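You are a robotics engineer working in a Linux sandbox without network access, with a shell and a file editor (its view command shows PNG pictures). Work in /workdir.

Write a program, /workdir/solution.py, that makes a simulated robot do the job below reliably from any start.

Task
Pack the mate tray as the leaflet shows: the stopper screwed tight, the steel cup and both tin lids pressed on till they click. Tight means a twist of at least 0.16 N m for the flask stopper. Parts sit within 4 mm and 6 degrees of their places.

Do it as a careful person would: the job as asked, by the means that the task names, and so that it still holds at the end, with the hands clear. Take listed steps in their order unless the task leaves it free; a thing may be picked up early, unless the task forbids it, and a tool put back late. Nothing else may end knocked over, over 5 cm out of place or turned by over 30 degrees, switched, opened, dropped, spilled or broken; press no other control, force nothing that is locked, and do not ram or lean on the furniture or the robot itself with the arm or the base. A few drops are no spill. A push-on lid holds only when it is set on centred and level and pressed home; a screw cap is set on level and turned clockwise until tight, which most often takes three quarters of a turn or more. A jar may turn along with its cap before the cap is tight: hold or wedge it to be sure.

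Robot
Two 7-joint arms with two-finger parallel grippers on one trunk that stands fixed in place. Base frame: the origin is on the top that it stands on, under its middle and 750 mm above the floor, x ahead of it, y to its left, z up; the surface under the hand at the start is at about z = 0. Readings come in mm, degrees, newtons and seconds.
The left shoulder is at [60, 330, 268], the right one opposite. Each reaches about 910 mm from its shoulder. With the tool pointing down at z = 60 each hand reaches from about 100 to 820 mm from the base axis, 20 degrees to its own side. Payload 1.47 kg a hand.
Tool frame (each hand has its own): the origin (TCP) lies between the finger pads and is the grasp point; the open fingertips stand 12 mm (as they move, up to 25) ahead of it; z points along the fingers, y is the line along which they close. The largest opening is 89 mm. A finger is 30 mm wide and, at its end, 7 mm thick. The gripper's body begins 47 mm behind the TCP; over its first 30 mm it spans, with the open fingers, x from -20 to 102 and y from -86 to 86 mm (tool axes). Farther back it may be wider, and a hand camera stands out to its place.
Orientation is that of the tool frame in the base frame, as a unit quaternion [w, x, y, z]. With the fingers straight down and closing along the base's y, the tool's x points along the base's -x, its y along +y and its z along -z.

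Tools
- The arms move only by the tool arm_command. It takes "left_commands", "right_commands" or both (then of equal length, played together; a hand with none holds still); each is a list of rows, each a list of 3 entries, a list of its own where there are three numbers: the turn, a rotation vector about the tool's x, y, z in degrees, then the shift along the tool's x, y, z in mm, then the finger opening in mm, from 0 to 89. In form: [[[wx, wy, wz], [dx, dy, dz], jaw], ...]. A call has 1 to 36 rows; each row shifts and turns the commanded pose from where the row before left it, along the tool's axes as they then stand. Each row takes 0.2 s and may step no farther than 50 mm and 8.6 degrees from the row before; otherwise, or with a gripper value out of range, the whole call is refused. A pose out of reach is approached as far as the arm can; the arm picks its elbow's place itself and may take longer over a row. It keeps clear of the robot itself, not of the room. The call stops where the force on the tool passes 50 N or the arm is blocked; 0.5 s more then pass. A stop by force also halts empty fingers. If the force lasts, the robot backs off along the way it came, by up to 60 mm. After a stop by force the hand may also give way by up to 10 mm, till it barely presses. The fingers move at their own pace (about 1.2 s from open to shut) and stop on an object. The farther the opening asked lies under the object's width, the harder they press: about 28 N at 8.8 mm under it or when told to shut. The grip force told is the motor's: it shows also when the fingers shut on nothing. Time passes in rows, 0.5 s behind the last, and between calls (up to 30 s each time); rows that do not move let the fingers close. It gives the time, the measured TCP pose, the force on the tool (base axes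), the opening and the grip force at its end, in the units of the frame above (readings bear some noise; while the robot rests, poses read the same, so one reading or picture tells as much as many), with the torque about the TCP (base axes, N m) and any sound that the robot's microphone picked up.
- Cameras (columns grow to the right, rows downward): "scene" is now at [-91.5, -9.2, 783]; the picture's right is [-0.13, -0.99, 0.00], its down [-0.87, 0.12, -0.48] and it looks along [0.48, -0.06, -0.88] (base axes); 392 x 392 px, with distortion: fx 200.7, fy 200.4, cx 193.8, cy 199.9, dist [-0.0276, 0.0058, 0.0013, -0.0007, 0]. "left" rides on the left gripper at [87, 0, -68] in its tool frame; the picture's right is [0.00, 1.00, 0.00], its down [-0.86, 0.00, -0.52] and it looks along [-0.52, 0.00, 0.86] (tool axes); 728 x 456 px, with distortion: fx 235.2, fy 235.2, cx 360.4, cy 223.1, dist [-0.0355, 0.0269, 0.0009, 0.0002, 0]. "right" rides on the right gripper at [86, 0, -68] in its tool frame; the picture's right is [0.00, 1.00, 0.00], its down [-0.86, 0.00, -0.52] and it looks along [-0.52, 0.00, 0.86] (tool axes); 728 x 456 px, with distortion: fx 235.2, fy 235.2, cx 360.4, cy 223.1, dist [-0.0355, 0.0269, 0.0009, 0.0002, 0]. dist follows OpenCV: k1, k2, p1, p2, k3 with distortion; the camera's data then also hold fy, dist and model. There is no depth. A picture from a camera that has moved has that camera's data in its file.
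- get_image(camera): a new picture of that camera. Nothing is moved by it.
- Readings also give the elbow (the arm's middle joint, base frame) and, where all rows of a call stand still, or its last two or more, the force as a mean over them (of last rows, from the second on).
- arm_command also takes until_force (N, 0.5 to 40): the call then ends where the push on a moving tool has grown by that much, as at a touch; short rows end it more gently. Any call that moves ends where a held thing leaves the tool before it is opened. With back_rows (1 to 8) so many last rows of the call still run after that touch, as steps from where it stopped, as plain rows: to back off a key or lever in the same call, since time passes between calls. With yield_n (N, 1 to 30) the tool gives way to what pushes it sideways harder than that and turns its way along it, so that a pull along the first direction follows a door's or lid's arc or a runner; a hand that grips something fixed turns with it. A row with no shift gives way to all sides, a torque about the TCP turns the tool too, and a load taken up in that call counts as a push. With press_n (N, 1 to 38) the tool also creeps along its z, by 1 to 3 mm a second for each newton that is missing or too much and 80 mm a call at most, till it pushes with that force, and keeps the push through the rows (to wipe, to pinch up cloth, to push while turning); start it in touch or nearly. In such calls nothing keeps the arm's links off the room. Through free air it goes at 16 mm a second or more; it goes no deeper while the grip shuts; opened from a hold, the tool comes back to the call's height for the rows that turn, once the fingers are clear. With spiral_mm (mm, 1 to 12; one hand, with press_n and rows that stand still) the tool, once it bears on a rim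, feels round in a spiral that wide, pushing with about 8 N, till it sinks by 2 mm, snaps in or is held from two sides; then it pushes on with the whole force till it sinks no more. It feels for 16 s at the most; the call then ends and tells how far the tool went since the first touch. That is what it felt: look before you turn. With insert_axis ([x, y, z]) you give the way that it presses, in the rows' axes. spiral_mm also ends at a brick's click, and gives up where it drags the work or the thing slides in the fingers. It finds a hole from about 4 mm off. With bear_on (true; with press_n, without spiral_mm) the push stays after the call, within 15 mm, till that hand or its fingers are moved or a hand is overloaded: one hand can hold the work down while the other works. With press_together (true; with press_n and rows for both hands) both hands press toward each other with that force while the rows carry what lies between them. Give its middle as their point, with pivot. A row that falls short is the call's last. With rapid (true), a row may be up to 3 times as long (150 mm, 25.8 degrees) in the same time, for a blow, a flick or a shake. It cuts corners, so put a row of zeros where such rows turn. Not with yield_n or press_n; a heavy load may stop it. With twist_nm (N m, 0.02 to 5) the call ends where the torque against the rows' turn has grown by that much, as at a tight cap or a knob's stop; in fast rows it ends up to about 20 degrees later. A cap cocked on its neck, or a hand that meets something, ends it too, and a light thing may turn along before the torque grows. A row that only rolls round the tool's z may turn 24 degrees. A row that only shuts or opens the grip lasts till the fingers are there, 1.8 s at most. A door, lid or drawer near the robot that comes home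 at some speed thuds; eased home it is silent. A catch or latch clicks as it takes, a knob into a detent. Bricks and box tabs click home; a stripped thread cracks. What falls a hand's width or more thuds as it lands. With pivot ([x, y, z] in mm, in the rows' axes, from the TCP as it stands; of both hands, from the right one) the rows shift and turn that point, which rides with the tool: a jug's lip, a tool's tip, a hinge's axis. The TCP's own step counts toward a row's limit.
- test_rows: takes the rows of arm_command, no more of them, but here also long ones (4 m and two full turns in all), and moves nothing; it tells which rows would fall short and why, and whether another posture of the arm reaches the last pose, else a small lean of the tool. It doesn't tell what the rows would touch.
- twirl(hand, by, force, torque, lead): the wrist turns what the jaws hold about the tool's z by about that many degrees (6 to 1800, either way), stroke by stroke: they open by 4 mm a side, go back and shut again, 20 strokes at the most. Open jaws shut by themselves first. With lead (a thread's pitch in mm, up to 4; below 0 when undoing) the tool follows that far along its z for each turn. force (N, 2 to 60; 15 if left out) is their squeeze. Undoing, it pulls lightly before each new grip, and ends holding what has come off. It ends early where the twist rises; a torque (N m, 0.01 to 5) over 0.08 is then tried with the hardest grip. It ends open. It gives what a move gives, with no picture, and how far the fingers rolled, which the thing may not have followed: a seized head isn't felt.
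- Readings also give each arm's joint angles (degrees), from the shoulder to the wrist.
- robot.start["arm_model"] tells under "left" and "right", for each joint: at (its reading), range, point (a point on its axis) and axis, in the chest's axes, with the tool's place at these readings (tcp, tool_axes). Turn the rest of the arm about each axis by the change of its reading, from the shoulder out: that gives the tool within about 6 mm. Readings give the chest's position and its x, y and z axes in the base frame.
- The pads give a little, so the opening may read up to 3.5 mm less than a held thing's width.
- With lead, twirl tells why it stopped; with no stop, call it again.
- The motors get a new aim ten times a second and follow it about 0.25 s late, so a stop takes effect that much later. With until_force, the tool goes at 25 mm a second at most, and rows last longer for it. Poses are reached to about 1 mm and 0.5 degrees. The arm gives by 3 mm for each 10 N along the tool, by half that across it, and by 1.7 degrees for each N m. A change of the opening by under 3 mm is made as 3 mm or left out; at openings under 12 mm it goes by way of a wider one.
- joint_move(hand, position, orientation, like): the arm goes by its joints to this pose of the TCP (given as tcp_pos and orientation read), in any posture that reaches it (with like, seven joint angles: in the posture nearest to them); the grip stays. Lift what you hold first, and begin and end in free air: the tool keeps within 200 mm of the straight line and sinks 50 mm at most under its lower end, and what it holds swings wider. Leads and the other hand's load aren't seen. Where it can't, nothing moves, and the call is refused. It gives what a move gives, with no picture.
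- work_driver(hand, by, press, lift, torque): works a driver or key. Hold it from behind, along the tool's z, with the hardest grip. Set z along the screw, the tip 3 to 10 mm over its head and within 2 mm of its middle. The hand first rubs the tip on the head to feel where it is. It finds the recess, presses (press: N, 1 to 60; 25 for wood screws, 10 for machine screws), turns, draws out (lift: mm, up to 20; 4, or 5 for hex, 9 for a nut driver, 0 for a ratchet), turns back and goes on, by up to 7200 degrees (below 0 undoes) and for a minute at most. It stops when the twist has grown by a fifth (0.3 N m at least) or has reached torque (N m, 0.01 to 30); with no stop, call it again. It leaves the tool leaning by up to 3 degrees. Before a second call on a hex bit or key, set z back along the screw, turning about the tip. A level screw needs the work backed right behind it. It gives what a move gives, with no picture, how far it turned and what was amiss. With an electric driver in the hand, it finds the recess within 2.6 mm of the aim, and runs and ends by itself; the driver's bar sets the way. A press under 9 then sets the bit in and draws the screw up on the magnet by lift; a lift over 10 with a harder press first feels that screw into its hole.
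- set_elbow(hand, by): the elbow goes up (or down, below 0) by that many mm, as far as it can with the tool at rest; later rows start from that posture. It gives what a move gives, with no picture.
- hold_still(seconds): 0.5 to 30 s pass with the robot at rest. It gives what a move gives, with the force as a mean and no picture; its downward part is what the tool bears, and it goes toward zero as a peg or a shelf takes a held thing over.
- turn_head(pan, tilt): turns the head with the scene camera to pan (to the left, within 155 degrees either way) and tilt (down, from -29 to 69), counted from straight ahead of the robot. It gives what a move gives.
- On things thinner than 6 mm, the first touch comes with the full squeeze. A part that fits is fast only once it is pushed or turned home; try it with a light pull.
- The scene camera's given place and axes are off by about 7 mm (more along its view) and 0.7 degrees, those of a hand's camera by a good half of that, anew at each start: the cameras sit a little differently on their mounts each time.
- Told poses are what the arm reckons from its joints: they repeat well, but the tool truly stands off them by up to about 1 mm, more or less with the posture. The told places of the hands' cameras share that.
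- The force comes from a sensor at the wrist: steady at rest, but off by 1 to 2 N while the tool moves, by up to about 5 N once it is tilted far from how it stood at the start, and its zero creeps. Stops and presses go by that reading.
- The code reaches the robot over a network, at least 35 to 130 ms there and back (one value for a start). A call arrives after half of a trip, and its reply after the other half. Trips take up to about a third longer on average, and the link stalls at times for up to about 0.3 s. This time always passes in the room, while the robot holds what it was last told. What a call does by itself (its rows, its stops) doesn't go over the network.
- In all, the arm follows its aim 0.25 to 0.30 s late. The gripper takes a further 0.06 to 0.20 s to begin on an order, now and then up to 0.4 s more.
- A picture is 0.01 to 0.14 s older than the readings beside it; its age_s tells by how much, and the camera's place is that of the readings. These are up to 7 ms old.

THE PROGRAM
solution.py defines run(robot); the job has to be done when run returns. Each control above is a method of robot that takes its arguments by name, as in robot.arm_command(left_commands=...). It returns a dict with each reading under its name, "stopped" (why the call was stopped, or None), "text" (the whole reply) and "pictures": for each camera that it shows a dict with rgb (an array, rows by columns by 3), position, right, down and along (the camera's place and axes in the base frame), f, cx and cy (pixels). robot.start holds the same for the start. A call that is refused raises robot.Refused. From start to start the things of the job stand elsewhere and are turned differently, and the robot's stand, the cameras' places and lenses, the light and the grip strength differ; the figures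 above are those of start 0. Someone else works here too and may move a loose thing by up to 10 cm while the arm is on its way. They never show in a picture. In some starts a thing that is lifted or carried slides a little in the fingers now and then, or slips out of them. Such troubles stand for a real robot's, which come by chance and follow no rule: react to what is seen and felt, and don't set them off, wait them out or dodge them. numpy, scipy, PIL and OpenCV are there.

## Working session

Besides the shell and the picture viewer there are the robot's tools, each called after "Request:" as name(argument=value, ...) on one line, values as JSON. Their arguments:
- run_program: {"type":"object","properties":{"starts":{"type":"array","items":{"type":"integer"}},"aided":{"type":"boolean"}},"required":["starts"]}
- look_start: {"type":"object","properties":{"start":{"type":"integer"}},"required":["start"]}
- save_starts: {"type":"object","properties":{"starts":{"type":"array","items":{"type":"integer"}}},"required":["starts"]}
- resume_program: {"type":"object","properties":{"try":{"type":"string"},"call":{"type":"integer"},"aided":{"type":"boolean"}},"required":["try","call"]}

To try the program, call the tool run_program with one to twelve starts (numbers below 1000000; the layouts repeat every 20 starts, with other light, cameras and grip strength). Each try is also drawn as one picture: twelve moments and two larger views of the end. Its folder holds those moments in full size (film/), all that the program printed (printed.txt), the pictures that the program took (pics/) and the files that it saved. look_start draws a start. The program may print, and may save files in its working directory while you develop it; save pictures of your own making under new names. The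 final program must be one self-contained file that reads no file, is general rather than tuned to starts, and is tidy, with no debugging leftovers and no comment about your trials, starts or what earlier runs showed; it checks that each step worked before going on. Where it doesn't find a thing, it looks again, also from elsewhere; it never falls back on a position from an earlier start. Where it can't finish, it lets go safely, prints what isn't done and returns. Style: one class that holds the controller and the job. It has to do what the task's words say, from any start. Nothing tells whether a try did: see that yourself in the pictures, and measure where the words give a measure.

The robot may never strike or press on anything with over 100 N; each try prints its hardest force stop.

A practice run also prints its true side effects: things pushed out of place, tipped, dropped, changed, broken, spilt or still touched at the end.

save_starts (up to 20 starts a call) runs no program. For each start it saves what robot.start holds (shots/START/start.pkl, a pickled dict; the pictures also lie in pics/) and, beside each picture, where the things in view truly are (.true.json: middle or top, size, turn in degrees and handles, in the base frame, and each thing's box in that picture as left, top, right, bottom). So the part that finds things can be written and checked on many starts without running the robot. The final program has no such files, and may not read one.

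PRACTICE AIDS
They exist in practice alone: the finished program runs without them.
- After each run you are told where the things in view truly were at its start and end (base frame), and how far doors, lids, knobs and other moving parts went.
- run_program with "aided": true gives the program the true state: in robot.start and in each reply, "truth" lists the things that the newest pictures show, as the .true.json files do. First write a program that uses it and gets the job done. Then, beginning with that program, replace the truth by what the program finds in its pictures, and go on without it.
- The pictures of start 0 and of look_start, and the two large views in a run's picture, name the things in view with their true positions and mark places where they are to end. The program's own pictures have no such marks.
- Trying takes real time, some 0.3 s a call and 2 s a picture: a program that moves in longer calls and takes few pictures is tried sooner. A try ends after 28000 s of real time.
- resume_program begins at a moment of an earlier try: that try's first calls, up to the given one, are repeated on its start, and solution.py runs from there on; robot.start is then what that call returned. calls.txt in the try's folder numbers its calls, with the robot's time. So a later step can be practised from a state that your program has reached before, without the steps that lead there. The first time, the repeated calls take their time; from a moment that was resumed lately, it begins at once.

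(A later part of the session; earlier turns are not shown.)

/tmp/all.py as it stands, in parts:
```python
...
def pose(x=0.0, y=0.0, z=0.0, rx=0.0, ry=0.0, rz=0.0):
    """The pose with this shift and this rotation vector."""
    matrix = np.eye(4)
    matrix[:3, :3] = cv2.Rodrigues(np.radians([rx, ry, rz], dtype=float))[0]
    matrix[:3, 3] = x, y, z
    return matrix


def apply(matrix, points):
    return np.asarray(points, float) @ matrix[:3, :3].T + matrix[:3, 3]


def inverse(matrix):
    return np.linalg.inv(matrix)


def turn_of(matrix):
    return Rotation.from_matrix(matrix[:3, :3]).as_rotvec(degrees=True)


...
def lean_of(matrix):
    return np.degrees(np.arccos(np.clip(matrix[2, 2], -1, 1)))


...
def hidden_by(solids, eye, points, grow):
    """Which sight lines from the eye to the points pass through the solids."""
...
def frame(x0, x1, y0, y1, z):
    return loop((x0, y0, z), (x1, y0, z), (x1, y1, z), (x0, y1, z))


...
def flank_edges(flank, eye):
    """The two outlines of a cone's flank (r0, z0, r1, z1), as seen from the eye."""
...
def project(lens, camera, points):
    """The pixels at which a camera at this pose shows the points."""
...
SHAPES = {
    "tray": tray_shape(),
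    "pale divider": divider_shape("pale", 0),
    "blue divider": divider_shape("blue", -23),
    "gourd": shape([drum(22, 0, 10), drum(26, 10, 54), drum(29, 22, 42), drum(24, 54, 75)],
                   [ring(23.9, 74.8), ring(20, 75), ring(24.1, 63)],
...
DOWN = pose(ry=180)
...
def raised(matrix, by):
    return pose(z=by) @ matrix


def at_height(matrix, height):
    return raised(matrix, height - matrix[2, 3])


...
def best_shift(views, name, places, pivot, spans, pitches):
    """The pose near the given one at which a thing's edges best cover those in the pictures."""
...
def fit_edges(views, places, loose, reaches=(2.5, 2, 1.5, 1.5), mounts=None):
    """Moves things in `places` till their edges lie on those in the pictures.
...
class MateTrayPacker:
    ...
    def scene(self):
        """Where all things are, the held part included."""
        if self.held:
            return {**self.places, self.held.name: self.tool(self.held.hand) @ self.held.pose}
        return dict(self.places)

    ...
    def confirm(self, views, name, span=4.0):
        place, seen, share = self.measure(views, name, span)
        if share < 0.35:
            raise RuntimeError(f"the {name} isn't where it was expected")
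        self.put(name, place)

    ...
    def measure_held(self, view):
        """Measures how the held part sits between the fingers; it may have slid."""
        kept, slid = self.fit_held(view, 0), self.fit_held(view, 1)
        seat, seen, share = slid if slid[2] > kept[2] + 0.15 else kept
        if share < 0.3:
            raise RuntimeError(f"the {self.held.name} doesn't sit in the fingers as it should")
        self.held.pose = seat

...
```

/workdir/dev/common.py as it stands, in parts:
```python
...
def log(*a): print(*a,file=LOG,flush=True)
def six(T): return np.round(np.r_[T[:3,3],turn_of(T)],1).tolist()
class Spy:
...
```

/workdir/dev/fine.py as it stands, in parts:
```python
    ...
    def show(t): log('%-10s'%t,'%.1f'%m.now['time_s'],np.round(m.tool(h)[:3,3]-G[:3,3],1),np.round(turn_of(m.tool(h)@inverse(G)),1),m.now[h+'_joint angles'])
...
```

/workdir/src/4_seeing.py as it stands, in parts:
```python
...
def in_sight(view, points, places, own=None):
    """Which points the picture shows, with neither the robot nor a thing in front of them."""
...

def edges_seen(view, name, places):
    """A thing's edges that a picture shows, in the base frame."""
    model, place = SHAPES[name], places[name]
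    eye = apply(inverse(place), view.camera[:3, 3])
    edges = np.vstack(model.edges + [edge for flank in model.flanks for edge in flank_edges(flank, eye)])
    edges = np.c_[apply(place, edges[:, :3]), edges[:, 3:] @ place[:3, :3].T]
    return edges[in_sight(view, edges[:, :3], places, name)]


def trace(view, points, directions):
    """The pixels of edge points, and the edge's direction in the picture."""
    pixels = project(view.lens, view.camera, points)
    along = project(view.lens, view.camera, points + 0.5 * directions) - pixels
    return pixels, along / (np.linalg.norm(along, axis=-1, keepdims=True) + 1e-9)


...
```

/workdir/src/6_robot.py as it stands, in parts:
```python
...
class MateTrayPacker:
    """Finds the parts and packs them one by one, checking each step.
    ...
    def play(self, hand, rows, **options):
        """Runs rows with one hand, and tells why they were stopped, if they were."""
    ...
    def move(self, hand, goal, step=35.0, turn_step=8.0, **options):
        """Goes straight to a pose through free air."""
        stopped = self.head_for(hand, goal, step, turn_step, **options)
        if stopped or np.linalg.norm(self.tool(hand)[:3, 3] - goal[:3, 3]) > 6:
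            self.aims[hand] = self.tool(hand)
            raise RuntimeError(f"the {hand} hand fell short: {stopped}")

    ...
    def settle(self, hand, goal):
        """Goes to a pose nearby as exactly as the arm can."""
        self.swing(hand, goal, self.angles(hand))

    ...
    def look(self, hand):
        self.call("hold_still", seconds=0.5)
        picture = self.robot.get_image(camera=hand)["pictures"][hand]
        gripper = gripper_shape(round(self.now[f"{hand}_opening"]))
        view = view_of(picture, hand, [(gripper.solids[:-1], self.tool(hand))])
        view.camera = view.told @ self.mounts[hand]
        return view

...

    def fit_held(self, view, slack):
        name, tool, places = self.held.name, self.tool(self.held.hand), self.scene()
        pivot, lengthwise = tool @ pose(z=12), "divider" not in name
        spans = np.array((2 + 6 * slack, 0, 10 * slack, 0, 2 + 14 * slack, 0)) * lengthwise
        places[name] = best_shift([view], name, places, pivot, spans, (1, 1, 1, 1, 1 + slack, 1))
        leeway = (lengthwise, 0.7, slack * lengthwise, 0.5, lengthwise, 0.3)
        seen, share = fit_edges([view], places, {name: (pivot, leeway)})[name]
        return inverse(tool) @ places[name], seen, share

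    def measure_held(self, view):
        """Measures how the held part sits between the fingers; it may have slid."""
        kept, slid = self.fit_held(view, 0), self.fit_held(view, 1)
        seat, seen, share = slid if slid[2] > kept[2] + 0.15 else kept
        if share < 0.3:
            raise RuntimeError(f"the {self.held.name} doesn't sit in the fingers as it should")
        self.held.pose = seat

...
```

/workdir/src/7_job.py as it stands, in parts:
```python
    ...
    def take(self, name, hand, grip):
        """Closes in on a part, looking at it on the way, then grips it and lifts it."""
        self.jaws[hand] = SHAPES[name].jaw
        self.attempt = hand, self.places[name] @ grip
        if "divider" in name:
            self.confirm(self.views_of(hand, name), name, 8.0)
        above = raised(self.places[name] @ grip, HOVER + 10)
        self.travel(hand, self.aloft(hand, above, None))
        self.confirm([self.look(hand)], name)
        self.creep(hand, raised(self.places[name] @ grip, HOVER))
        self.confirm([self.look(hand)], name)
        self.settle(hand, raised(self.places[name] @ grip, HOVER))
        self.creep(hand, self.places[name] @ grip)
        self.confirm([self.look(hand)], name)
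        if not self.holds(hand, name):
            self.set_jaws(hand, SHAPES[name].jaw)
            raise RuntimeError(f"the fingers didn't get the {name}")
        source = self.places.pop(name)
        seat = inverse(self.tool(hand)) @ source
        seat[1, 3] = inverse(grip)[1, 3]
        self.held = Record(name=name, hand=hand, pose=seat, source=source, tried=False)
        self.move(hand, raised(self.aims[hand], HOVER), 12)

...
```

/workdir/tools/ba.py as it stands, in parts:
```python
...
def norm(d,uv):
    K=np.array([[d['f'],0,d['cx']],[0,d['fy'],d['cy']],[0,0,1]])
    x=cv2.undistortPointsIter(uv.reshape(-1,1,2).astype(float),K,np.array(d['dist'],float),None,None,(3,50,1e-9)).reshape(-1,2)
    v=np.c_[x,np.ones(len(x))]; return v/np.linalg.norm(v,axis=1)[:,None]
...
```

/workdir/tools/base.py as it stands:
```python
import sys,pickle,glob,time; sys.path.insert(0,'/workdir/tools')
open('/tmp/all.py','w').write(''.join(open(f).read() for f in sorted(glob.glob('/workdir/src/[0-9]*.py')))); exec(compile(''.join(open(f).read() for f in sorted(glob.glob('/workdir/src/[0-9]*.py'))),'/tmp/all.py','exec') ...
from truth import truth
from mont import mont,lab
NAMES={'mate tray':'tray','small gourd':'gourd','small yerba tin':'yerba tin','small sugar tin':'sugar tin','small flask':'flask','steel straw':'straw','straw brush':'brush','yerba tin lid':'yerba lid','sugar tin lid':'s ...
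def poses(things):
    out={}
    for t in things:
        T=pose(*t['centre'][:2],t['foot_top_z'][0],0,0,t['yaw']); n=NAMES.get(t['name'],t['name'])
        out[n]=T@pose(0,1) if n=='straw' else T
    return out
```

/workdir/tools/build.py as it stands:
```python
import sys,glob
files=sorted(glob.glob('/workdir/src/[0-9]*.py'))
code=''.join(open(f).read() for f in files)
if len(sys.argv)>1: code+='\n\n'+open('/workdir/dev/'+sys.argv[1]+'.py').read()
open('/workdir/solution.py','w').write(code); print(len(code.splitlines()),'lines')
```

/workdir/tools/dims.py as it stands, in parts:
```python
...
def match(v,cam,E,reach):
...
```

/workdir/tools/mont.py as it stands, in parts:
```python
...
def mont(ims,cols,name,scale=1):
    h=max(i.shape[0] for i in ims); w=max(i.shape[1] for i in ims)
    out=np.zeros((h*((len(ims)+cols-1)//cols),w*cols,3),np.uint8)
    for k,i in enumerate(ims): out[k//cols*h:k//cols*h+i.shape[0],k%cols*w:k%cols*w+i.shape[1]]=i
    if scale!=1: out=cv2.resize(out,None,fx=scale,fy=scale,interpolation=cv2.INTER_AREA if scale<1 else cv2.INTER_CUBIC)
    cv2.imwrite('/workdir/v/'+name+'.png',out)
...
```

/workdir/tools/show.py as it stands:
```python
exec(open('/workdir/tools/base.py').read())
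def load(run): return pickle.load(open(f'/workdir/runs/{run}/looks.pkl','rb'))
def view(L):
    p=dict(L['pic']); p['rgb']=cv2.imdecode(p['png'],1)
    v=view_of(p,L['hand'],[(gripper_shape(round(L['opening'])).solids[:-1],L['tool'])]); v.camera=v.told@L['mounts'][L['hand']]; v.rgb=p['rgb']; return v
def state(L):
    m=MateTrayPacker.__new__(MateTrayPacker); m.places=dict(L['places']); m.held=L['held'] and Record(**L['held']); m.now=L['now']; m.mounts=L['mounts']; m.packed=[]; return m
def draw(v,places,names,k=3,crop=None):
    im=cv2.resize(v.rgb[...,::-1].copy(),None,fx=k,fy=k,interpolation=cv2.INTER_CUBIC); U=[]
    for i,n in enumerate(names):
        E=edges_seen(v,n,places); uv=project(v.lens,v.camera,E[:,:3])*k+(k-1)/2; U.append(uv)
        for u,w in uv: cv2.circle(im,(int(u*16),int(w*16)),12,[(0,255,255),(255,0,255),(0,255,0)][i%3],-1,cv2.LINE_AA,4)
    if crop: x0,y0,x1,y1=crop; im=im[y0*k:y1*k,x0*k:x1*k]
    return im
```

View /workdir/v/a.png

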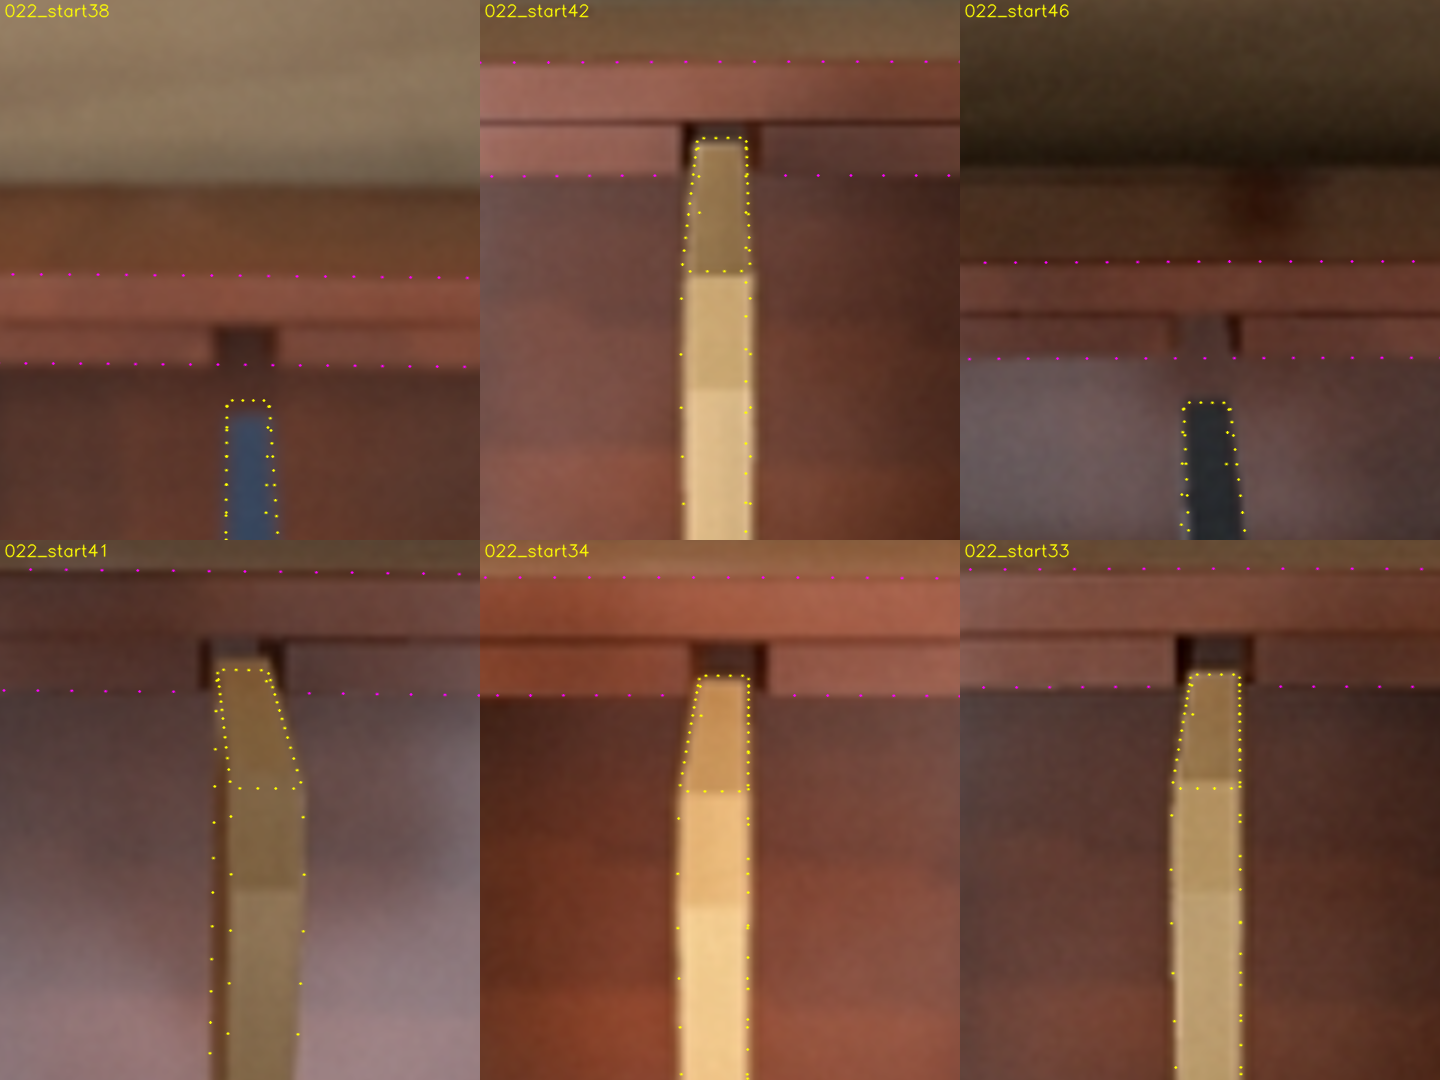

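```bash
cd /workdir && cat > /tmp/a.py <<'E'
exec(open('/workdir/tools/show.py').read())
import re
for run in sorted(glob.glob('/workdir/runs/022_*')):
    run=run.split('/')[-1]; Ls=load(run); lines=open(f'/workdir/runs/{run}/log.txt').read().split('\n')
    for k,l in enumerate(lines):
        m_=re.match(r'  measure tray look (\d+)',l)
        if m_ and 'joint' in lines[k+1] and 'until_force' in lines[k+2] and 'divider' in lines[k+3]:
            i=int(m_[1]); L=Ls[i]; v=view(L); n=L['held']['name']; m=state(L); m.measure_held(v); m.confirm([v],'tray')
            places=m.scene(); old=places[n]; pivot=L['tool']@pose(z=12)
            places[n]=best_shift([v],n,places,pivot,(3,0,0,0,0,0),(.5,1,1,1,1,1))
            r=fit_edges([v],places,{n:(pivot,(2,.7,0,.5,1.5,.3))})[n]
            d=(inverse(L['tool'])@places[n])-(inverse(L['tool'])@old)
            P=[np.array(eval(re.search(r'\[[^\]]*\]',lines[k+j])[0])) for j in (1,2)]; drift=L['tool'][:3,:3].T@(P[1]-P[0])
            print(run[-2:],n[:4],'grip x %.0f'%(inverse(L['tool'])@old)[0,3],'dx %.1f ry %.1f'%(d[0,3],turn_of(inverse(L['tool'])@places[n]@inverse(old)@L['tool'])[1]),'share %.2f'%r[1],'drift',np.round(drift[:2],1),lines[k+3].split()[2],[x.split()[2] for x in lines[k+4:k+12] if 'short' in x])
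E
python /tmp/a.py
```

```text
32 pale grip x -0 dx -1.4 ry 0.2 share 0.83 drift [ 0.3 -0.1] 34.2 ['35.2', '33.6']
33 pale grip x 0 dx 0.2 ry -0.2 share 0.99 drift [-0.5  0.5] 0.1 []
33 blue grip x -23 dx 2.5 ry 0.8 share 0.93 drift [-0.   0.2] 35.7 ['36.0', '35.8']
33 blue grip x -22 dx -0.6 ry 1.4 share 0.87 drift [0.1 0.1] 20.1 ['34.9', '0.0']
34 pale grip x 0 dx -0.2 ry -0.1 share 0.99 drift [0.5 0.4] 0.0 []
34 blue grip x -23 dx -0.6 ry 0.3 share 0.90 drift [0.2 0.4] -0.0 []
35 pale grip x -0 dx -0.2 ry -0.1 share 0.97 drift [0.1 0.9] -0.3 []
35 blue grip x -23 dx 0.9 ry 0.9 share 0.90 drift [0.2 0.4] 33.3 ['33.1', '33.3']
35 blue grip x -23 dx 0.8 ry 1.2 share 0.90 drift [0.3 1. ] 35.6 ['35.8', '33.1']
35 blue grip x -23 dx 1.1 ry 1.5 share 0.82 drift [0.4 0. ] -0.1 []
36 pale grip x 22 dx -0.5 ry -0.2 share 0.76 drift [17.3  0.1] -0.1 []
36 blue grip x -23 dx -0.5 ry 1.1 share 0.87 drift [-0.1 -0.6] 33.5 ['35.1', '0.2']
38 pale grip x 0 dx 3.8 ry 3.7 share 0.87 drift [-0.1 -0.3] 0.1 []
38 blue grip x -23 dx -1.4 ry -0.1 share 0.91 drift [ 0.9 -0.6] 33.9 ['35.4', '33.2']
38 blue grip x -22 dx 0.9 ry -0.2 share 0.96 drift [-0.3  0.9] -0.0 []
39 pale grip x -12 dx -0.5 ry 0.2 share 0.75 drift [-1.7  0.5] 33.7 ['-0.0']
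39 blue grip x -23 dx -1.6 ry 1.1 share 0.83 drift [ 0.7 -0. ] 32.4 ['35.1', '30.8']
41 pale grip x 0 dx 0.9 ry 0.4 share 0.82 drift [-0.4  0.6] 32.9 ['33.8', '33.7']
41 pale grip x -0 dx -0.6 ry -1.4 share 0.80 drift [ 0.3 -0.3] 38.9 ['41.3', '39.3']
42 pale grip x 0 dx -0.4 ry -0.1 share 0.84 drift [-0.3  0.4] 32.8 ['32.2', '36.2']
43 pale grip x -0 dx 1.6 ry -0.3 share 0.80 drift [0. 0.] 34.9 ['34.7', '35.7']
43 pale grip x 1 dx 0.5 ry -0.2 share 0.96 drift [-0.3  0.5] -0.2 []
43 blue grip x -23 dx 0.6 ry 0.7 share 0.81 drift [-0.6 -0.1] 32.9 ['35.0', '33.7']
43 blue grip x -23 dx -0.7 ry -0.2 share 0.97 drift [-0.5 -0. ] 0.2 []
46 pale grip x -0 dx -0.0 ry -0.2 share 0.71 drift [0.2 0. ] 33.4 ['-0.0']
46 blue grip x -22 dx 0.5 ry 0.8 share 0.82 drift [ 0.1 -0.1] 33.4 ['33.6', '34.3']
```

```bash
cd /workdir && cat > /tmp/a.py <<'E'
exec(open('/workdir/tools/show.py').read())
best=[]
for run in sorted(glob.glob('/workdir/runs/022_*')):
    run=run.split('/')[-1]
    for i,L in enumerate(load(run)):
        for n in ('pale divider','blue divider'):
            if n in L['places'] and n not in L['packed'] and i>7:
                cam=L['tool']@pose(87,0,-68); e=apply(inverse(L['places'][n]),cam[:3,3]); d=np.linalg.norm(e)
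                p=dict(L['pic']); ok=(np.array(p['along'])@(L['places'][n][:3,3]-cam[:3,3]))/d>.6
                side=np.sign(apply(inverse(L['places']['stand']),cam[:3,3])[1])==(1 if 'blue' in n else -1)
                if ok and side and abs(e[1])/d>.5: best.append((d,run,i,n))
best.sort(); print(best[:12]); ims=[]
for nn in ('pale','blue'):
  for d,run,i,n in [b for b in best if nn in b[3]][:2]:
    L=load(run)[i]; v=view(L); P=L['places'][n]
    xs,zs=np.meshgrid(np.arange(-75,75,.2),np.arange(55,-8,-.2)); s=np.sign(apply(inverse(P),v.camera[:3,3])[1])
    pts=apply(P,np.stack([xs,0*xs+2*s,zs],-1)); im=cv2.remap(v.rgb[...,::-1].copy(),project(v.lens,v.camera,pts).astype(np.float32),None,cv2.INTER_CUBIC)
    for x,z in ((-66,0),(66,0),(-66,46),(66,46),(0,23)): cv2.drawMarker(im,(int((x+75)*5),int((55-z)*5)),(0,255,255),0,9)
    ims.append(lab(im,run+n))
mont(ims,2,'a')
E
python /tmp/a.py
```

```text
[(np.float64(279.4893631288214), '022_start34', 21, 'blue divider'), (np.float64(286.9753331581184), '022_start34', 22, 'blue divider'), (np.float64(343.61463221547064), '022_start35', 13, 'blue divider'), (np.float64(352.14456449922847), '022_start36', 8, 'blue divider'), (np.float64(363.090703064884), '022_start35', 8, 'blue divider'), (np.float64(376.96045641511853), '022_start34', 13, 'blue divider'), (np.float64(377.573993961904), '022_start34', 9, 'blue divider'), (np.float64(384.6629543777905), '022_start36', 26, 'blue divider'), (np.float64(385.14519658695275), '022_start34', 20, 'blue divider'), (np.float64(389.89429400246604), '022_start36', 27, 'blue divider'), (np.float64(405.4143255000854), '022_start34', 11, 'blue divider'), (np.float64(405.6244526059184), '022_start34', 8, 'blue divider')]
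```

View /workdir/v/a.png

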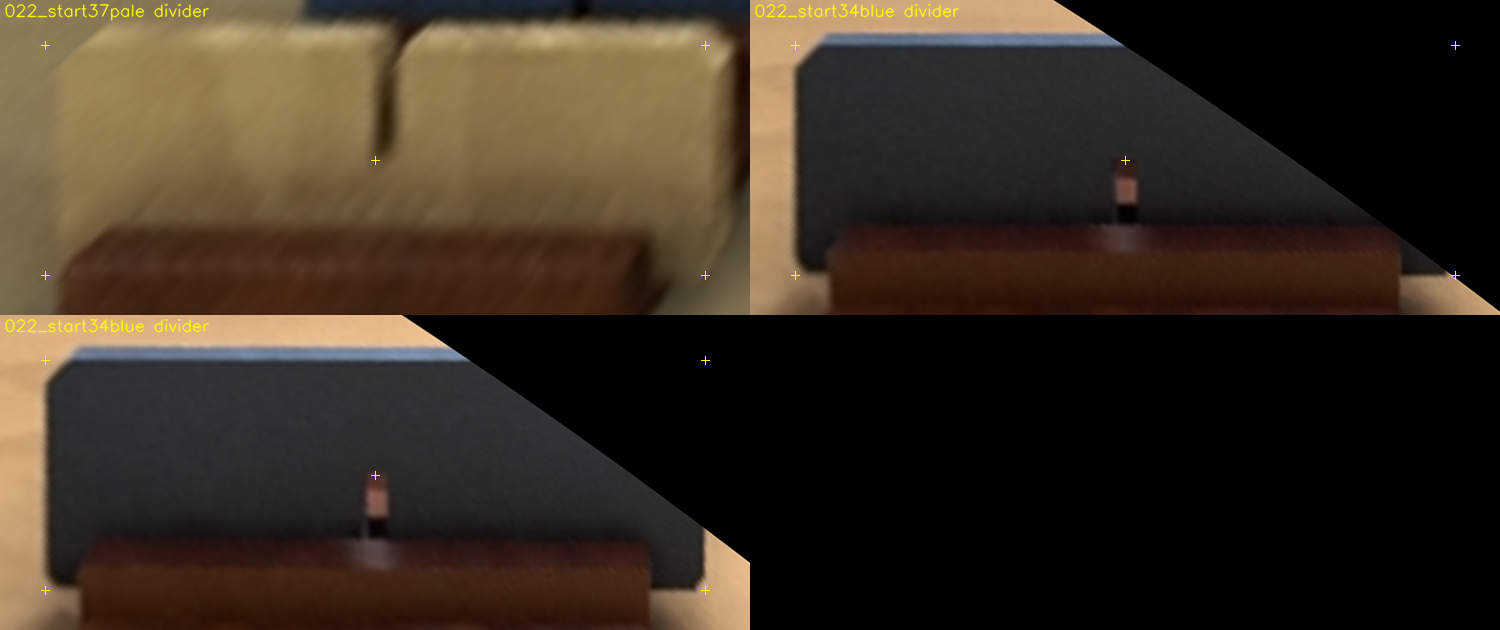

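```bash
cd /workdir && python - <<'E'
p='/workdir/src/6_robot.py'; s=open(p).read()
old=s[s.index("    def fit_held(self, view, slack):"):s.index("    def measure_held(self, view):")]
new='''    def fit_held(self, view, slack):
        name, tool, places = self.held.name, self.tool(self.held.hand), self.scene()
        pivot, sag = tool @ pose(z=12), 0 if "divider" in name else slack
        spans = (3 + 5 * slack, 0, 10 * sag, 0, 2 + 14 * sag, 0)
        places[name] = best_shift([view], name, places, pivot, spans, (0.5 + sag / 2, 1, 1, 1, 1 + slack, 1))
        seen, share = fit_edges([view], places, {name: (pivot, (1.5, 0.7, sag, 0.5, 1, 0.3))})[name]
        return inverse(tool) @ places[name], seen, share

'''
s=s.replace(old,new); open(p,'w').write(s)
E
cat > dev/divmap.py <<'E'
exec(open('/workdir/dev/common.py').read())
def run(robot):
    robot.start.setdefault('arm_model',pickle.load(open('/workdir/shots/0/start.pkl','rb'))['arm_model'])
    d=MateTrayPacker(Spy(robot)); L=pickle.load(open('/workdir/runs/022_start38/looks.pkl','rb'))[30]; h=L['hand']; d.jaws[h]=0
    d.places=L['places']; d.mounts=L['mounts']; d.held=Record(**L['held']); d.packed=L['packed']; d.robot.handled=lambda:'blue divider'
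    over=lambda z: raised(d.places['tray']@d.held.seat@inverse(d.held.pose),z)
    for mode in ('yield','steps','u6'):
      for dx,dy in ((0,0),(1.5,0),(-1.5,0),(0,1),(0,-1)):
        d.settle(h,over(50)); v=d.look(h); d.measure_held(v); d.confirm([v],'tray'); off=pose(*over(0)[:3,:3]@(dx,dy,0))
        d.settle(h,off@over(39)); rows=[[[0,0,0],[0,0,1.2],0]]*10
        try:
          if mode=='yield': d.play(h,rows,yield_n=1,until_force=5)
          if mode=='u6': d.play(h,rows,until_force=6)
          if mode=='steps':
            for z in (35,32,29,26):
                d.settle(h,off@over(z))
                if d.now[h+'_ft_force'][2]>3: break
        except RuntimeError as e: log('MAP',e); break
        rel=inverse(over(0))@d.tool(h)
        log('MAP',mode,dx,dy,'held',six(d.held.pose)[:3],'ry %.1f'%lean_of(d.held.pose@DOWN),'->',six(rel),'F',d.now[h+'_ft_force'],d.now[h+'_ft_torque'])
        d.aims[h]=d.tool(h); d.move(h,at_height(d.aims[h],over(50)[2,3]),8)
E
python tools/build.py divmap
```

```text
1247 lines
```

Request:
resume_program(try="runs/022_start38", call=118, aided=true)

```text
start 38: the program ran to its end; ended at 294 s after 99 calls; force stops 0; side effects: mate upper is still touched; picture: runs/023_start38/film.png
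truly, at the start (base frame, mm): mate tray middle [179.0, -59.0, 22.0], turned 85.0 degrees; pale divider middle [227.0, 150.0, 29.0], turned -96.0 degrees; blue divider middle [266.0, 146.0, 29.0], turned -96.0 degrees; small gourd middle [405.0, 278.0, 38.0], turned -155.0 degrees; small yerba tin middle [191.0, -370.0, 44.0], turned -174.0 degrees; small sugar tin middle [348.0, -293.0, 44.0], turned 121.0 degrees; small flask middle [591.0, 223.0, 76.0], turned -140.0 degrees; steel straw middle [434.0, -234.0, 86.0], turned -75.0 degrees; straw brush middle [448.0, -286.0, 70.0], turned -75.0 degrees; yerba tin lid middle [431.0, -463.0, 14.0], turned 75.0 degrees; sugar tin lid middle [199.0, -263.0, 14.0], turned 94.0 degrees; flask stopper middle [338.0, 17.0, 14.0], turned 44.0 degrees; steel cup middle [403.0, -99.0, 18.0], turned 75.0 degrees; drilled block middle [442.0, -260.0, 20.0], turned -75.0 degrees; divider stand middle [246.0, 148.0, 9.0], turned -96.0 degrees; leaflet middle [610.0, -74.0, 133.0], turned -93.0 degrees
truly, at the end (base frame, mm): mate tray middle [179.0, -55.0, 22.0], turned 87.0 degrees; pale divider middle [178.0, -72.0, 31.0], turned -93.0 degrees; blue divider middle [177.0, -71.0, 82.0], turned 178.0 degrees; small gourd middle [405.0, 278.0, 38.0], turned -155.0 degrees; small yerba tin middle [191.0, -370.0, 44.0], turned -174.0 degrees; small sugar tin middle [348.0, -293.0, 44.0], turned 121.0 degrees; small flask middle [591.0, 223.0, 76.0], turned -140.0 degrees; steel straw middle [434.0, -234.0, 86.0], turned -75.0 degrees; straw brush middle [448.0, -286.0, 70.0], turned -75.0 degrees; yerba tin lid middle [431.0, -463.0, 14.0], turned 75.0 degrees; sugar tin lid middle [199.0, -263.0, 14.0], turned 94.0 degrees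; flask stopper middle [338.0, 17.0, 14.0], turned 44.0 degrees; steel cup middle [403.0, -99.0, 18.0], turned 75.0 degrees; divider stand middle [246.0, 148.0, 9.0], turned -96.0 degrees; drilled block middle [442.0, -260.0, 20.0], turned -75.0 degrees; leaflet middle [610.0, -74.0, 133.0], turned -93.0 degrees
```

```bash
cd /workdir && grep MAP runs/023_start38/log.txt | sed 's/, /,/g' | cut -c1-190
```

```text
MAP yield 0 0 held [-24.1,-0.9,52.8] ry 0.4 -> [-0.2,-0.5,-27.1,0.1,-0.3,0.2] F [0.3,-0.1,-0.1] [-0.06,0.03,-0.06]
MAP yield 1.5 0 held [-24.7,-1.4,52.8] ry 0.5 -> [0.7,-0.5,-34.1,0.2,-0.0,0.2] F [0.5,-0.3,0.4] [-0.04,0.03,-0.06]
MAP yield -1.5 0 held [-24.5,-1.1,52.8] ry 0.4 -> [-1.2,-0.4,-33.8,0.3,-0.2,0.4] F [-0.2,-0.4,0.1] [-0.07,0.02,-0.08]
MAP yield 0 1 held [-24.4,-1.4,52.8] ry 0.5 -> [0.1,0.3,-35.2,0.2,-0.5,-0.5] F [0.1,0.3,-0.4] [-0.02,0.01,0.01]
MAP yield 0 -1 held [-24.7,-1.4,52.7] ry 0.6 -> [-0.1,-0.8,-27.4,0.1,-0.1,0.5] F [-0.3,-0.6,-0.2] [-0.05,-0.04,-0.07]
MAP steps 0 0 held [-24.6,-1.0,52.7] ry 0.7 -> [0.2,-0.4,-26.6,0.1,-0.2,0.2] F [0.0,0.2,0.6] [-0.03,-0.01,-0.19]
MAP steps 1.5 0 held [-24.5,-1.3,52.7] ry 0.7 -> [1.2,-0.8,-33.6,-0.1,-0.1,0.2] F [2.4,0.1,3.2] [0.0,-0.01,-0.24]
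MAP steps -1.5 0 held [-24.4,-1.3,52.8] ry 0.6 -> [-0.3,-0.6,-34.6,-0.2,-0.8,-0.2] F [-1.9,2.0,5.1] [0.03,-0.28,0.12]
MAP steps 0 1 held [-24.6,-0.9,52.7] ry 0.7 -> [0.5,0.2,-34.4,-0.1,-0.5,-0.0] F [-1.9,1.2,4.7] [-0.01,-0.33,0.06]
MAP steps 0 -1 held [-24.8,-1.0,52.5] ry 1.2 -> [0.5,-1.0,-26.0,-0.2,0.1,0.3] F [0.0,0.4,0.8] [-0.02,0.02,-0.18]
MAP u6 0 0 held [-25.2,-1.1,52.6] ry 1.1 -> [0.4,-0.5,-27.3,0.1,-0.1,0.3] F [0.0,-0.3,0.7] [-0.08,-0.03,-0.22]
MAP u6 1.5 0 held [-25.2,-1.5,52.5] ry 1.3 -> [1.5,-0.5,-33.6,0.2,-0.2,0.3] F [0.6,-0.4,0.2] [-0.05,-0.02,-0.07]
MAP u6 -1.5 0 held [-25.1,-1.2,52.5] ry 1.3 -> [-0.3,-0.4,-32.6,0.2,-0.2,0.3] F [0.1,0.2,-0.3] [-0.03,0.07,0.01]
MAP u6 0 1 held [-25.4,-0.9,52.4] ry 1.8 -> [1.7,0.4,-31.5,0.4,-0.1,-0.0] F [0.0,-1.9,-0.9] [-0.08,0.06,-0.04]
MAP u6 0 -1 held [-26.1,-1.2,52.6] ry 1.3 -> [0.9,-0.6,-28.0,0.1,-0.3,0.4] F [-0.1,0.8,1.9] [0.01,-0.08,-0.2]
```

```bash
cd /workdir && cat > /tmp/a.py <<'E'
exec(open('/workdir/tools/show.py').read())
import re
six=lambda T: np.round(np.r_[T[:3,3],turn_of(T)],1).tolist()
for run in sorted(glob.glob('/workdir/runs/022_*')):
    run=run.split('/')[-1]; Ls=load(run); lines=open(f'/workdir/runs/{run}/log.txt').read().split('\n')
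    for k,l in enumerate(lines):
        m_=re.match(r'  measure tray look (\d+)',l)
        if m_ and 'joint' in lines[k+1] and 'until_force' in lines[k+2] and 'divider' in lines[k+3]:
            i=int(m_[1]); L=Ls[i]; v=view(L); n=L['held']['name']; m=state(L); m.measure_held(v); m.confirm([v],'tray')
            places=m.scene(); pivot=L['tool']@pose(z=12); rel=lambda: (inverse(L['tool'])@places[n])
            f=lambda T: (round(T[1,3],1), round(np.degrees(T[1,2]),1), round(np.degrees(T[1,0]*np.sign(T[0,0])),2))
            a=f(rel()); r=fit_edges([v],places,{n:(pivot,(.1,3,0,2,.1,2))})[n]; b=f(rel())
            tz=[re.search(r'Tz (\S+)',x)[1] for x in lines[k+2:k+12] if 'until_force' in x]
            print(run[-2:],L['hand'][0],n[:4],*a,'|',*b,'share %.2f'%r[1],[x.split()[2] for x in lines[k+3:k+12] if 'short' in x],tz,'mount rz %.2f'%turn_of(pose(ry=-31.3)@L['mounts'][L['hand']]@pose(ry=31.3))[2], six(L['mounts'][L['hand']])[3:])
E
python /tmp/a.py | sed "s/'//g"
```

```text
32 l pale -1.0 0.8 0.52 | -1.0 0.8 0.53 share 0.77 [34.2, 35.2, 33.6] [0.0, -0.01, 0.02] mount rz 0.21 [-0.0, -0.0, 0.3]
33 r pale 1.1 0.0 -0.16 | 1.1 0.0 -0.16 share 0.99 [0.1] [0.01] mount rz 0.07 [-0.1, 0.3, 0.1]
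33 r blue 2.1 0.0 -0.17 | 2.1 0.0 -0.17 share 0.93 [35.7, 36.0, 35.8] [0.01, 0.02, 0.03] mount rz 0.07 [-0.1, 0.3, 0.1]
33 l blue 0.1 0.4 0.88 | 0.0 0.4 0.93 share 0.87 [20.1, 34.9, 0.0] [-0.05, -0.03, -0.01] mount rz 0.26 [0.2, -0.3, 0.2]
34 l pale 0.2 -0.3 -0.13 | 0.2 -0.3 -0.13 share 0.99 [0.0] [0.01] mount rz -0.22 [-0.3, -0.1, -0.1]
34 l blue 0.8 -0.1 -0.25 | 0.9 -0.0 -0.3 share 0.90 [-0.0] [0.0] mount rz -0.22 [-0.3, -0.1, -0.1]
35 r pale 1.0 -0.1 -0.26 | 1.0 -0.1 -0.27 share 0.97 [-0.3] [0.01] mount rz 0.41 [0.3, 0.2, 0.3]
35 r blue 1.8 -0.2 -0.37 | 1.8 -0.2 -0.39 share 0.90 [33.3, 33.1, 33.3] [0.03, -0.01, 0.03] mount rz 0.41 [0.3, 0.2, 0.3]
35 l blue -0.2 0.2 0.45 | -0.2 0.2 0.48 share 0.92 [35.6, 35.8, 33.1] [-0.01, 0.0, -0.04] mount rz 0.04 [0.0, 0.5, 0.0]
35 l blue -0.1 0.2 0.51 | -0.2 0.2 0.55 share 0.92 [-0.1] [-0.07] mount rz 0.04 [0.0, 0.5, 0.0]
36 r pale -0.1 -0.0 -0.04 | -0.1 -0.0 -0.04 share 0.76 [-0.1] [0.02] mount rz -0.12 [-0.2, 0.0, -0.0]
36 r blue -0.8 0.4 0.65 | -1.5 0.5 1.24 share 0.87 [33.5, 35.1, 0.2] [-0.09, 0.01, -0.07] mount rz -0.12 [-0.2, 0.0, -0.0]
38 l pale -0.7 0.5 0.45 | -0.7 0.5 0.49 share 0.90 [0.1] [-0.01] mount rz -0.10 [-0.2, -0.3, -0.0]
38 l blue -0.8 0.4 0.71 | -0.9 0.4 0.82 share 0.93 [33.9, 35.4, 33.2] [-0.01, 0.02, -0.01] mount rz -0.10 [-0.2, -0.3, -0.0]
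38 r blue -0.3 0.1 0.09 | -0.3 0.1 0.1 share 0.96 [-0.0] [0.02] mount rz -0.07 [-0.3, 0.2, 0.1]
39 r pale 1.7 -0.6 -0.05 | 1.7 -0.6 -0.05 share 0.87 [33.7, -0.0] [0.03, 0.01] mount rz -0.08 [-0.1, -0.0, -0.0]
39 l blue -0.5 0.2 0.39 | -0.7 0.2 0.56 share 0.84 [32.4, 35.1, 30.8] [-0.03, -0.03, -0.02] mount rz -0.09 [-0.2, -0.1, 0.0]
41 l pale -0.5 0.3 0.02 | -0.5 0.3 0.01 share 0.84 [32.9, 33.8, 33.7] [0.01, -0.02, -0.02] mount rz -0.32 [-0.0, -0.2, -0.4]
41 r pale -0.4 0.8 0.35 | -0.4 0.8 0.36 share 0.86 [38.9, 41.3, 39.3] [0.0, 0.03, 0.0] mount rz -0.05 [0.2, -0.3, -0.2]
42 r pale 0.4 -0.8 -0.69 | 0.6 -0.8 -0.87 share 0.82 [32.8, 32.2, 36.2] [0.07, 0.02, -0.02] mount rz -0.12 [0.1, 0.1, -0.2]
43 r pale 0.6 0.1 -0.04 | 0.6 0.1 -0.01 share 0.80 [34.9, 34.7, 35.7] [0.0, 0.01, 0.0] mount rz -0.09 [-0.2, 0.2, 0.0]
43 l pale 0.5 -0.2 -0.12 | 0.4 -0.2 -0.11 share 0.96 [-0.2] [0.01] mount rz 0.63 [0.4, 0.5, 0.5]
43 r blue 0.2 0.3 0.55 | -2.1 0.7 2.54 share 0.80 [32.9, 35.0, 33.7] [-0.03, 0.0, -0.01] mount rz -0.09 [-0.2, 0.2, 0.0]
43 l blue 0.7 -0.0 -0.55 | 0.9 -0.0 -0.7 share 0.97 [0.2] [0.13] mount rz 0.63 [0.4, 0.5, 0.5]
46 r pale 0.7 -0.5 0.07 | 0.6 -0.5 0.08 share 0.71 [33.4, -0.0] [0.0, 0.01] mount rz -0.18 [-0.1, -0.2, -0.2]
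46 r blue -0.1 0.2 0.34 | -0.3 0.2 0.5 share 0.81 [33.4, 33.6, 34.3] [-0.01, -0.01, 0.0] mount rz -0.18 [-0.1, -0.2, -0.2]
```

```bash
cd /workdir && python - <<'E'
p='/workdir/src/4_seeing.py'; s=open(p).read()
old=s[s.index("def edges_seen("):s.index("def trace(")]
new='''def edges_seen(view, name, places):
    """A thing's edges that a picture shows, in the base frame."""
    model, place = SHAPES[name], places[name]
    eye = apply(inverse(place), view.camera[:3, 3])
    edges = np.vstack(model.edges + [edge for flank in model.flanks for edge in flank_edges(flank, eye)])
    if "divider" in name:
        for side in (-8, 8):  # a face that is only grazed shows no edges of its own
            edges = edges[~hidden_by(model.solids, eye + (0, side, 0), edges[:, :3], -0.1)]
    edges = np.c_[apply(place, edges[:, :3]), edges[:, 3:] @ place[:3, :3].T]
    return edges[in_sight(view, edges[:, :3], places, name)]


'''
s=s.replace(old,new); open(p,'w').write(s)
E
sed -i "s/m=state(L); m.measure_held(v)/m=state(L); T=m.held.pose; T=pose(0,0,0,*(np.round(turn_of(T@DOWN@pose(rz=180*(T[0,0]>0))),1)*(0,1,0)))@inverse(DOWN@pose(rz=180*(T[0,0]>0))); T[:3,3]=m.held.pose[:3,3]*(1,0,1); m.held.pose=T; m.measure_held(v)/" /tmp/a.py; python /tmp/a.py | sed "s/'//g" | cut -c1-100
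```

```text
32 l pale 0.0 0.0 -0.03 | 0.1 0.0 -0.04 share 1.00 [34.2, 35.2, 33.6] [0.0, -0.01, 0.02] mount rz 0.
33 r pale 0.7 0.3 0.01 | 0.7 0.3 0.01 share 0.95 [0.1] [0.01] mount rz 0.07 [-0.1, 0.3, 0.1]
33 r blue 1.7 0.1 0.14 | 1.8 0.1 0.08 share 0.92 [35.7, 36.0, 35.8] [0.01, 0.02, 0.03] mount rz 0.07
33 l blue 1.1 0.1 0.09 | 1.2 0.1 0.05 share 0.88 [20.1, 34.9, 0.0] [-0.05, -0.03, -0.01] mount rz 0.
34 l pale -0.1 -0.1 0.05 | -0.1 -0.1 0.06 share 1.00 [0.0] [0.01] mount rz -0.22 [-0.3, -0.1, -0.1]
34 l blue 0.5 0.0 0.04 | 0.5 -0.0 0.03 share 0.92 [-0.0] [0.0] mount rz -0.22 [-0.3, -0.1, -0.1]
35 r pale 0.4 0.3 0.05 | 0.4 0.4 0.06 share 1.00 [-0.3] [0.01] mount rz 0.41 [0.3, 0.2, 0.3]
35 r blue 1.1 0.0 0.09 | 1.2 0.0 -0.0 share 0.83 [33.3, 33.1, 33.3] [0.03, -0.01, 0.03] mount rz 0.4
35 l blue 0.4 0.1 -0.01 | 0.4 0.1 -0.05 share 0.90 [35.6, 35.8, 33.1] [-0.01, 0.0, -0.04] mount rz 0
35 l blue 0.5 -0.0 0.03 | 0.6 -0.0 -0.03 share 0.90 [-0.1] [-0.07] mount rz 0.04 [0.0, 0.5, 0.0]
36 r pale -0.2 0.0 0.0 | -0.2 0.0 0.01 share 0.89 [-0.1] [0.02] mount rz -0.12 [-0.2, 0.0, -0.0]
36 r blue 0.0 0.1 0.01 | 0.0 0.1 0.02 share 0.92 [33.5, 35.1, 0.2] [-0.09, 0.01, -0.07] mount rz -0.
38 l pale 0.1 -0.1 0.05 | 0.1 -0.2 0.05 share 1.00 [0.1] [-0.01] mount rz -0.10 [-0.2, -0.3, -0.0]
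38 l blue 0.2 0.2 -0.03 | 0.4 0.2 -0.24 share 0.96 [33.9, 35.4, 33.2] [-0.01, 0.02, -0.01] mount rz 
38 r blue -0.2 0.0 0.0 | -0.2 0.1 0.02 share 1.00 [-0.0] [0.02] mount rz -0.07 [-0.3, 0.2, 0.1]
39 r pale 1.2 0.0 0.0 | 1.7 -0.6 -0.03 share 0.97 [33.7, -0.0] [0.03, 0.01] mount rz -0.08 [-0.1, -0
39 l blue -0.0 0.1 -0.03 | 0.0 0.0 -0.08 share 0.86 [32.4, 35.1, 30.8] [-0.03, -0.03, -0.02] mount r
41 l pale -0.5 0.3 -0.05 | -0.5 0.4 -0.03 share 0.79 [32.9, 33.8, 33.7] [0.01, -0.02, -0.02] mount r
41 r pale 0.2 0.4 0.03 | 0.2 0.4 0.03 share 0.90 [38.9, 41.3, 39.3] [0.0, 0.03, 0.0] mount rz -0.05 
42 r pale -0.7 0.0 -0.08 | -0.7 0.0 -0.08 share 1.00 [32.8, 32.2, 36.2] [0.07, 0.02, -0.02] mount rz
43 r pale 0.5 0.2 0.07 | 0.4 0.2 0.08 share 0.74 [34.9, 34.7, 35.7] [0.0, 0.01, 0.0] mount rz -0.09 
43 l pale 0.0 0.1 0.09 | 0.0 0.1 0.09 share 1.00 [-0.2] [0.01] mount rz 0.63 [0.4, 0.5, 0.5]
43 r blue 0.8 -0.0 0.22 | 0.6 0.0 0.4 share 0.92 [32.9, 35.0, 33.7] [-0.03, 0.0, -0.01] mount rz -0.
43 l blue -0.0 0.2 0.02 | -0.1 0.3 0.05 share 1.00 [0.2] [0.13] mount rz 0.63 [0.4, 0.5, 0.5]
46 r pale 0.2 0.0 0.17 | 1.4 0.0 -0.88 share 0.50 [33.4, -0.0] [0.0, 0.01] mount rz -0.18 [-0.1, -0.
46 r blue 0.1 0.1 0.12 | -0.1 0.2 0.32 share 0.87 [33.4, 33.6, 34.3] [-0.01, -0.01, 0.0] mount rz -0
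```

```bash
cd /workdir && python - <<'E'
p='/workdir/src/6_robot.py'; s=open(p).read()
s=s.replace('''        spans = (3 + 5 * slack, 0, 10 * sag, 0, 2 + 14 * sag, 0)
        places[name] = best_shift([view], name, places, pivot, spans, (0.5 + sag / 2, 1, 1, 1, 1 + slack, 1))
        seen, share = fit_edges([view], places, {name: (pivot, (1.5, 0.7, sag, 0.5, 1, 0.3))})[name]
''','''        spans = (3 + 5 * slack, 0 if sag else 1.5, 10 * sag, 0, 2 + 14 * sag, 0)
        places[name] = best_shift([view], name, places, pivot, spans, (0.5 + sag / 2, 0.5, 1, 1, 1 + slack, 1))
        seen, share = fit_edges([view], places, {name: (pivot, (1.5, 0.7, sag, 0.2, 1, 0.1))})[name]
''')
open(p,'w').write(s)
p='/workdir/src/7_job.py'; s=open(p).read()
s=s.replace('''        seat = inverse(self.tool(hand)) @ source
        seat[1, 3] = inverse(grip)[1, 3]
''','''        x, _, z = (inverse(self.tool(hand)) @ source - inverse(grip))[:3, 3]
        seat = pose(x, 0, z) @ inverse(grip)
''')
open(p,'w').write(s)
p='/workdir/dev/divmap.py'; s=open(p).read()
s=s.replace("    over=lambda","    T=np.round(d.held.pose); T[:3,3]=d.held.pose[:3,3]*(1,0,1); d.held.pose=T\n    over=lambda")
s=s.replace("('yield','steps','u6')","('u3','yield','u6')").replace("((0,0),(1.5,0),(-1.5,0),(0,1),(0,-1))","((0,0),(.7,0),(-.7,0),(1.4,0),(-1.4,0),(0,.7),(0,-.7))").replace("          if mode=='u6'","          if mode=='u3': d.play(h,rows,until_force=3)\n          if mode=='u6'")
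open(p,'w').write(s)
E
python tools/build.py divmap
```

```text
1252 lines
```

Request:
resume_program(try="runs/022_start38", call=118, aided=true)

```text
start 38: the program ran to its end; ended at 335 s after 126 calls; force stops 0; side effects: mate upper is still touched; picture: runs/024_start38/film.png
truly, at the start (base frame, mm): mate tray middle [179.0, -59.0, 22.0], turned 85.0 degrees; pale divider middle [227.0, 150.0, 29.0], turned -96.0 degrees; blue divider middle [266.0, 146.0, 29.0], turned -96.0 degrees; small gourd middle [405.0, 278.0, 38.0], turned -155.0 degrees; small yerba tin middle [191.0, -370.0, 44.0], turned -174.0 degrees; small sugar tin middle [348.0, -293.0, 44.0], turned 121.0 degrees; small flask middle [591.0, 223.0, 76.0], turned -140.0 degrees; steel straw middle [434.0, -234.0, 86.0], turned -75.0 degrees; straw brush middle [448.0, -286.0, 70.0], turned -75.0 degrees; yerba tin lid middle [431.0, -463.0, 14.0], turned 75.0 degrees; sugar tin lid middle [199.0, -263.0, 14.0], turned 94.0 degrees; flask stopper middle [338.0, 17.0, 14.0], turned 44.0 degrees; steel cup middle [403.0, -99.0, 18.0], turned 75.0 degrees; drilled block middle [442.0, -260.0, 20.0], turned -75.0 degrees; divider stand middle [246.0, 148.0, 9.0], turned -96.0 degrees; leaflet middle [610.0, -74.0, 133.0], turned -93.0 degrees
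truly, at the end (base frame, mm): mate tray middle [176.0, -58.0, 22.0], turned 85.0 degrees; pale divider middle [174.0, -74.0, 31.0], turned -95.0 degrees; blue divider middle [174.0, -75.0, 81.0], turned 175.0 degrees; small gourd middle [405.0, 278.0, 38.0], turned -155.0 degrees; small yerba tin middle [191.0, -370.0, 44.0], turned -174.0 degrees; small sugar tin middle [348.0, -293.0, 44.0], turned 121.0 degrees; small flask middle [591.0, 223.0, 76.0], turned -140.0 degrees; steel straw middle [434.0, -234.0, 86.0], turned -75.0 degrees; straw brush middle [448.0, -286.0, 70.0], turned -75.0 degrees; yerba tin lid middle [431.0, -463.0, 14.0], turned 75.0 degrees; sugar tin lid middle [199.0, -263.0, 14.0], turned 94.0 degrees; flask stopper middle [338.0, 17.0, 14.0], turned 44.0 degrees; steel cup middle [403.0, -99.0, 18.0], turned 75.0 degrees; divider stand middle [246.0, 148.0, 9.0], turned -96.0 degrees; drilled block middle [442.0, -260.0, 20.0], turned -75.0 degrees
```

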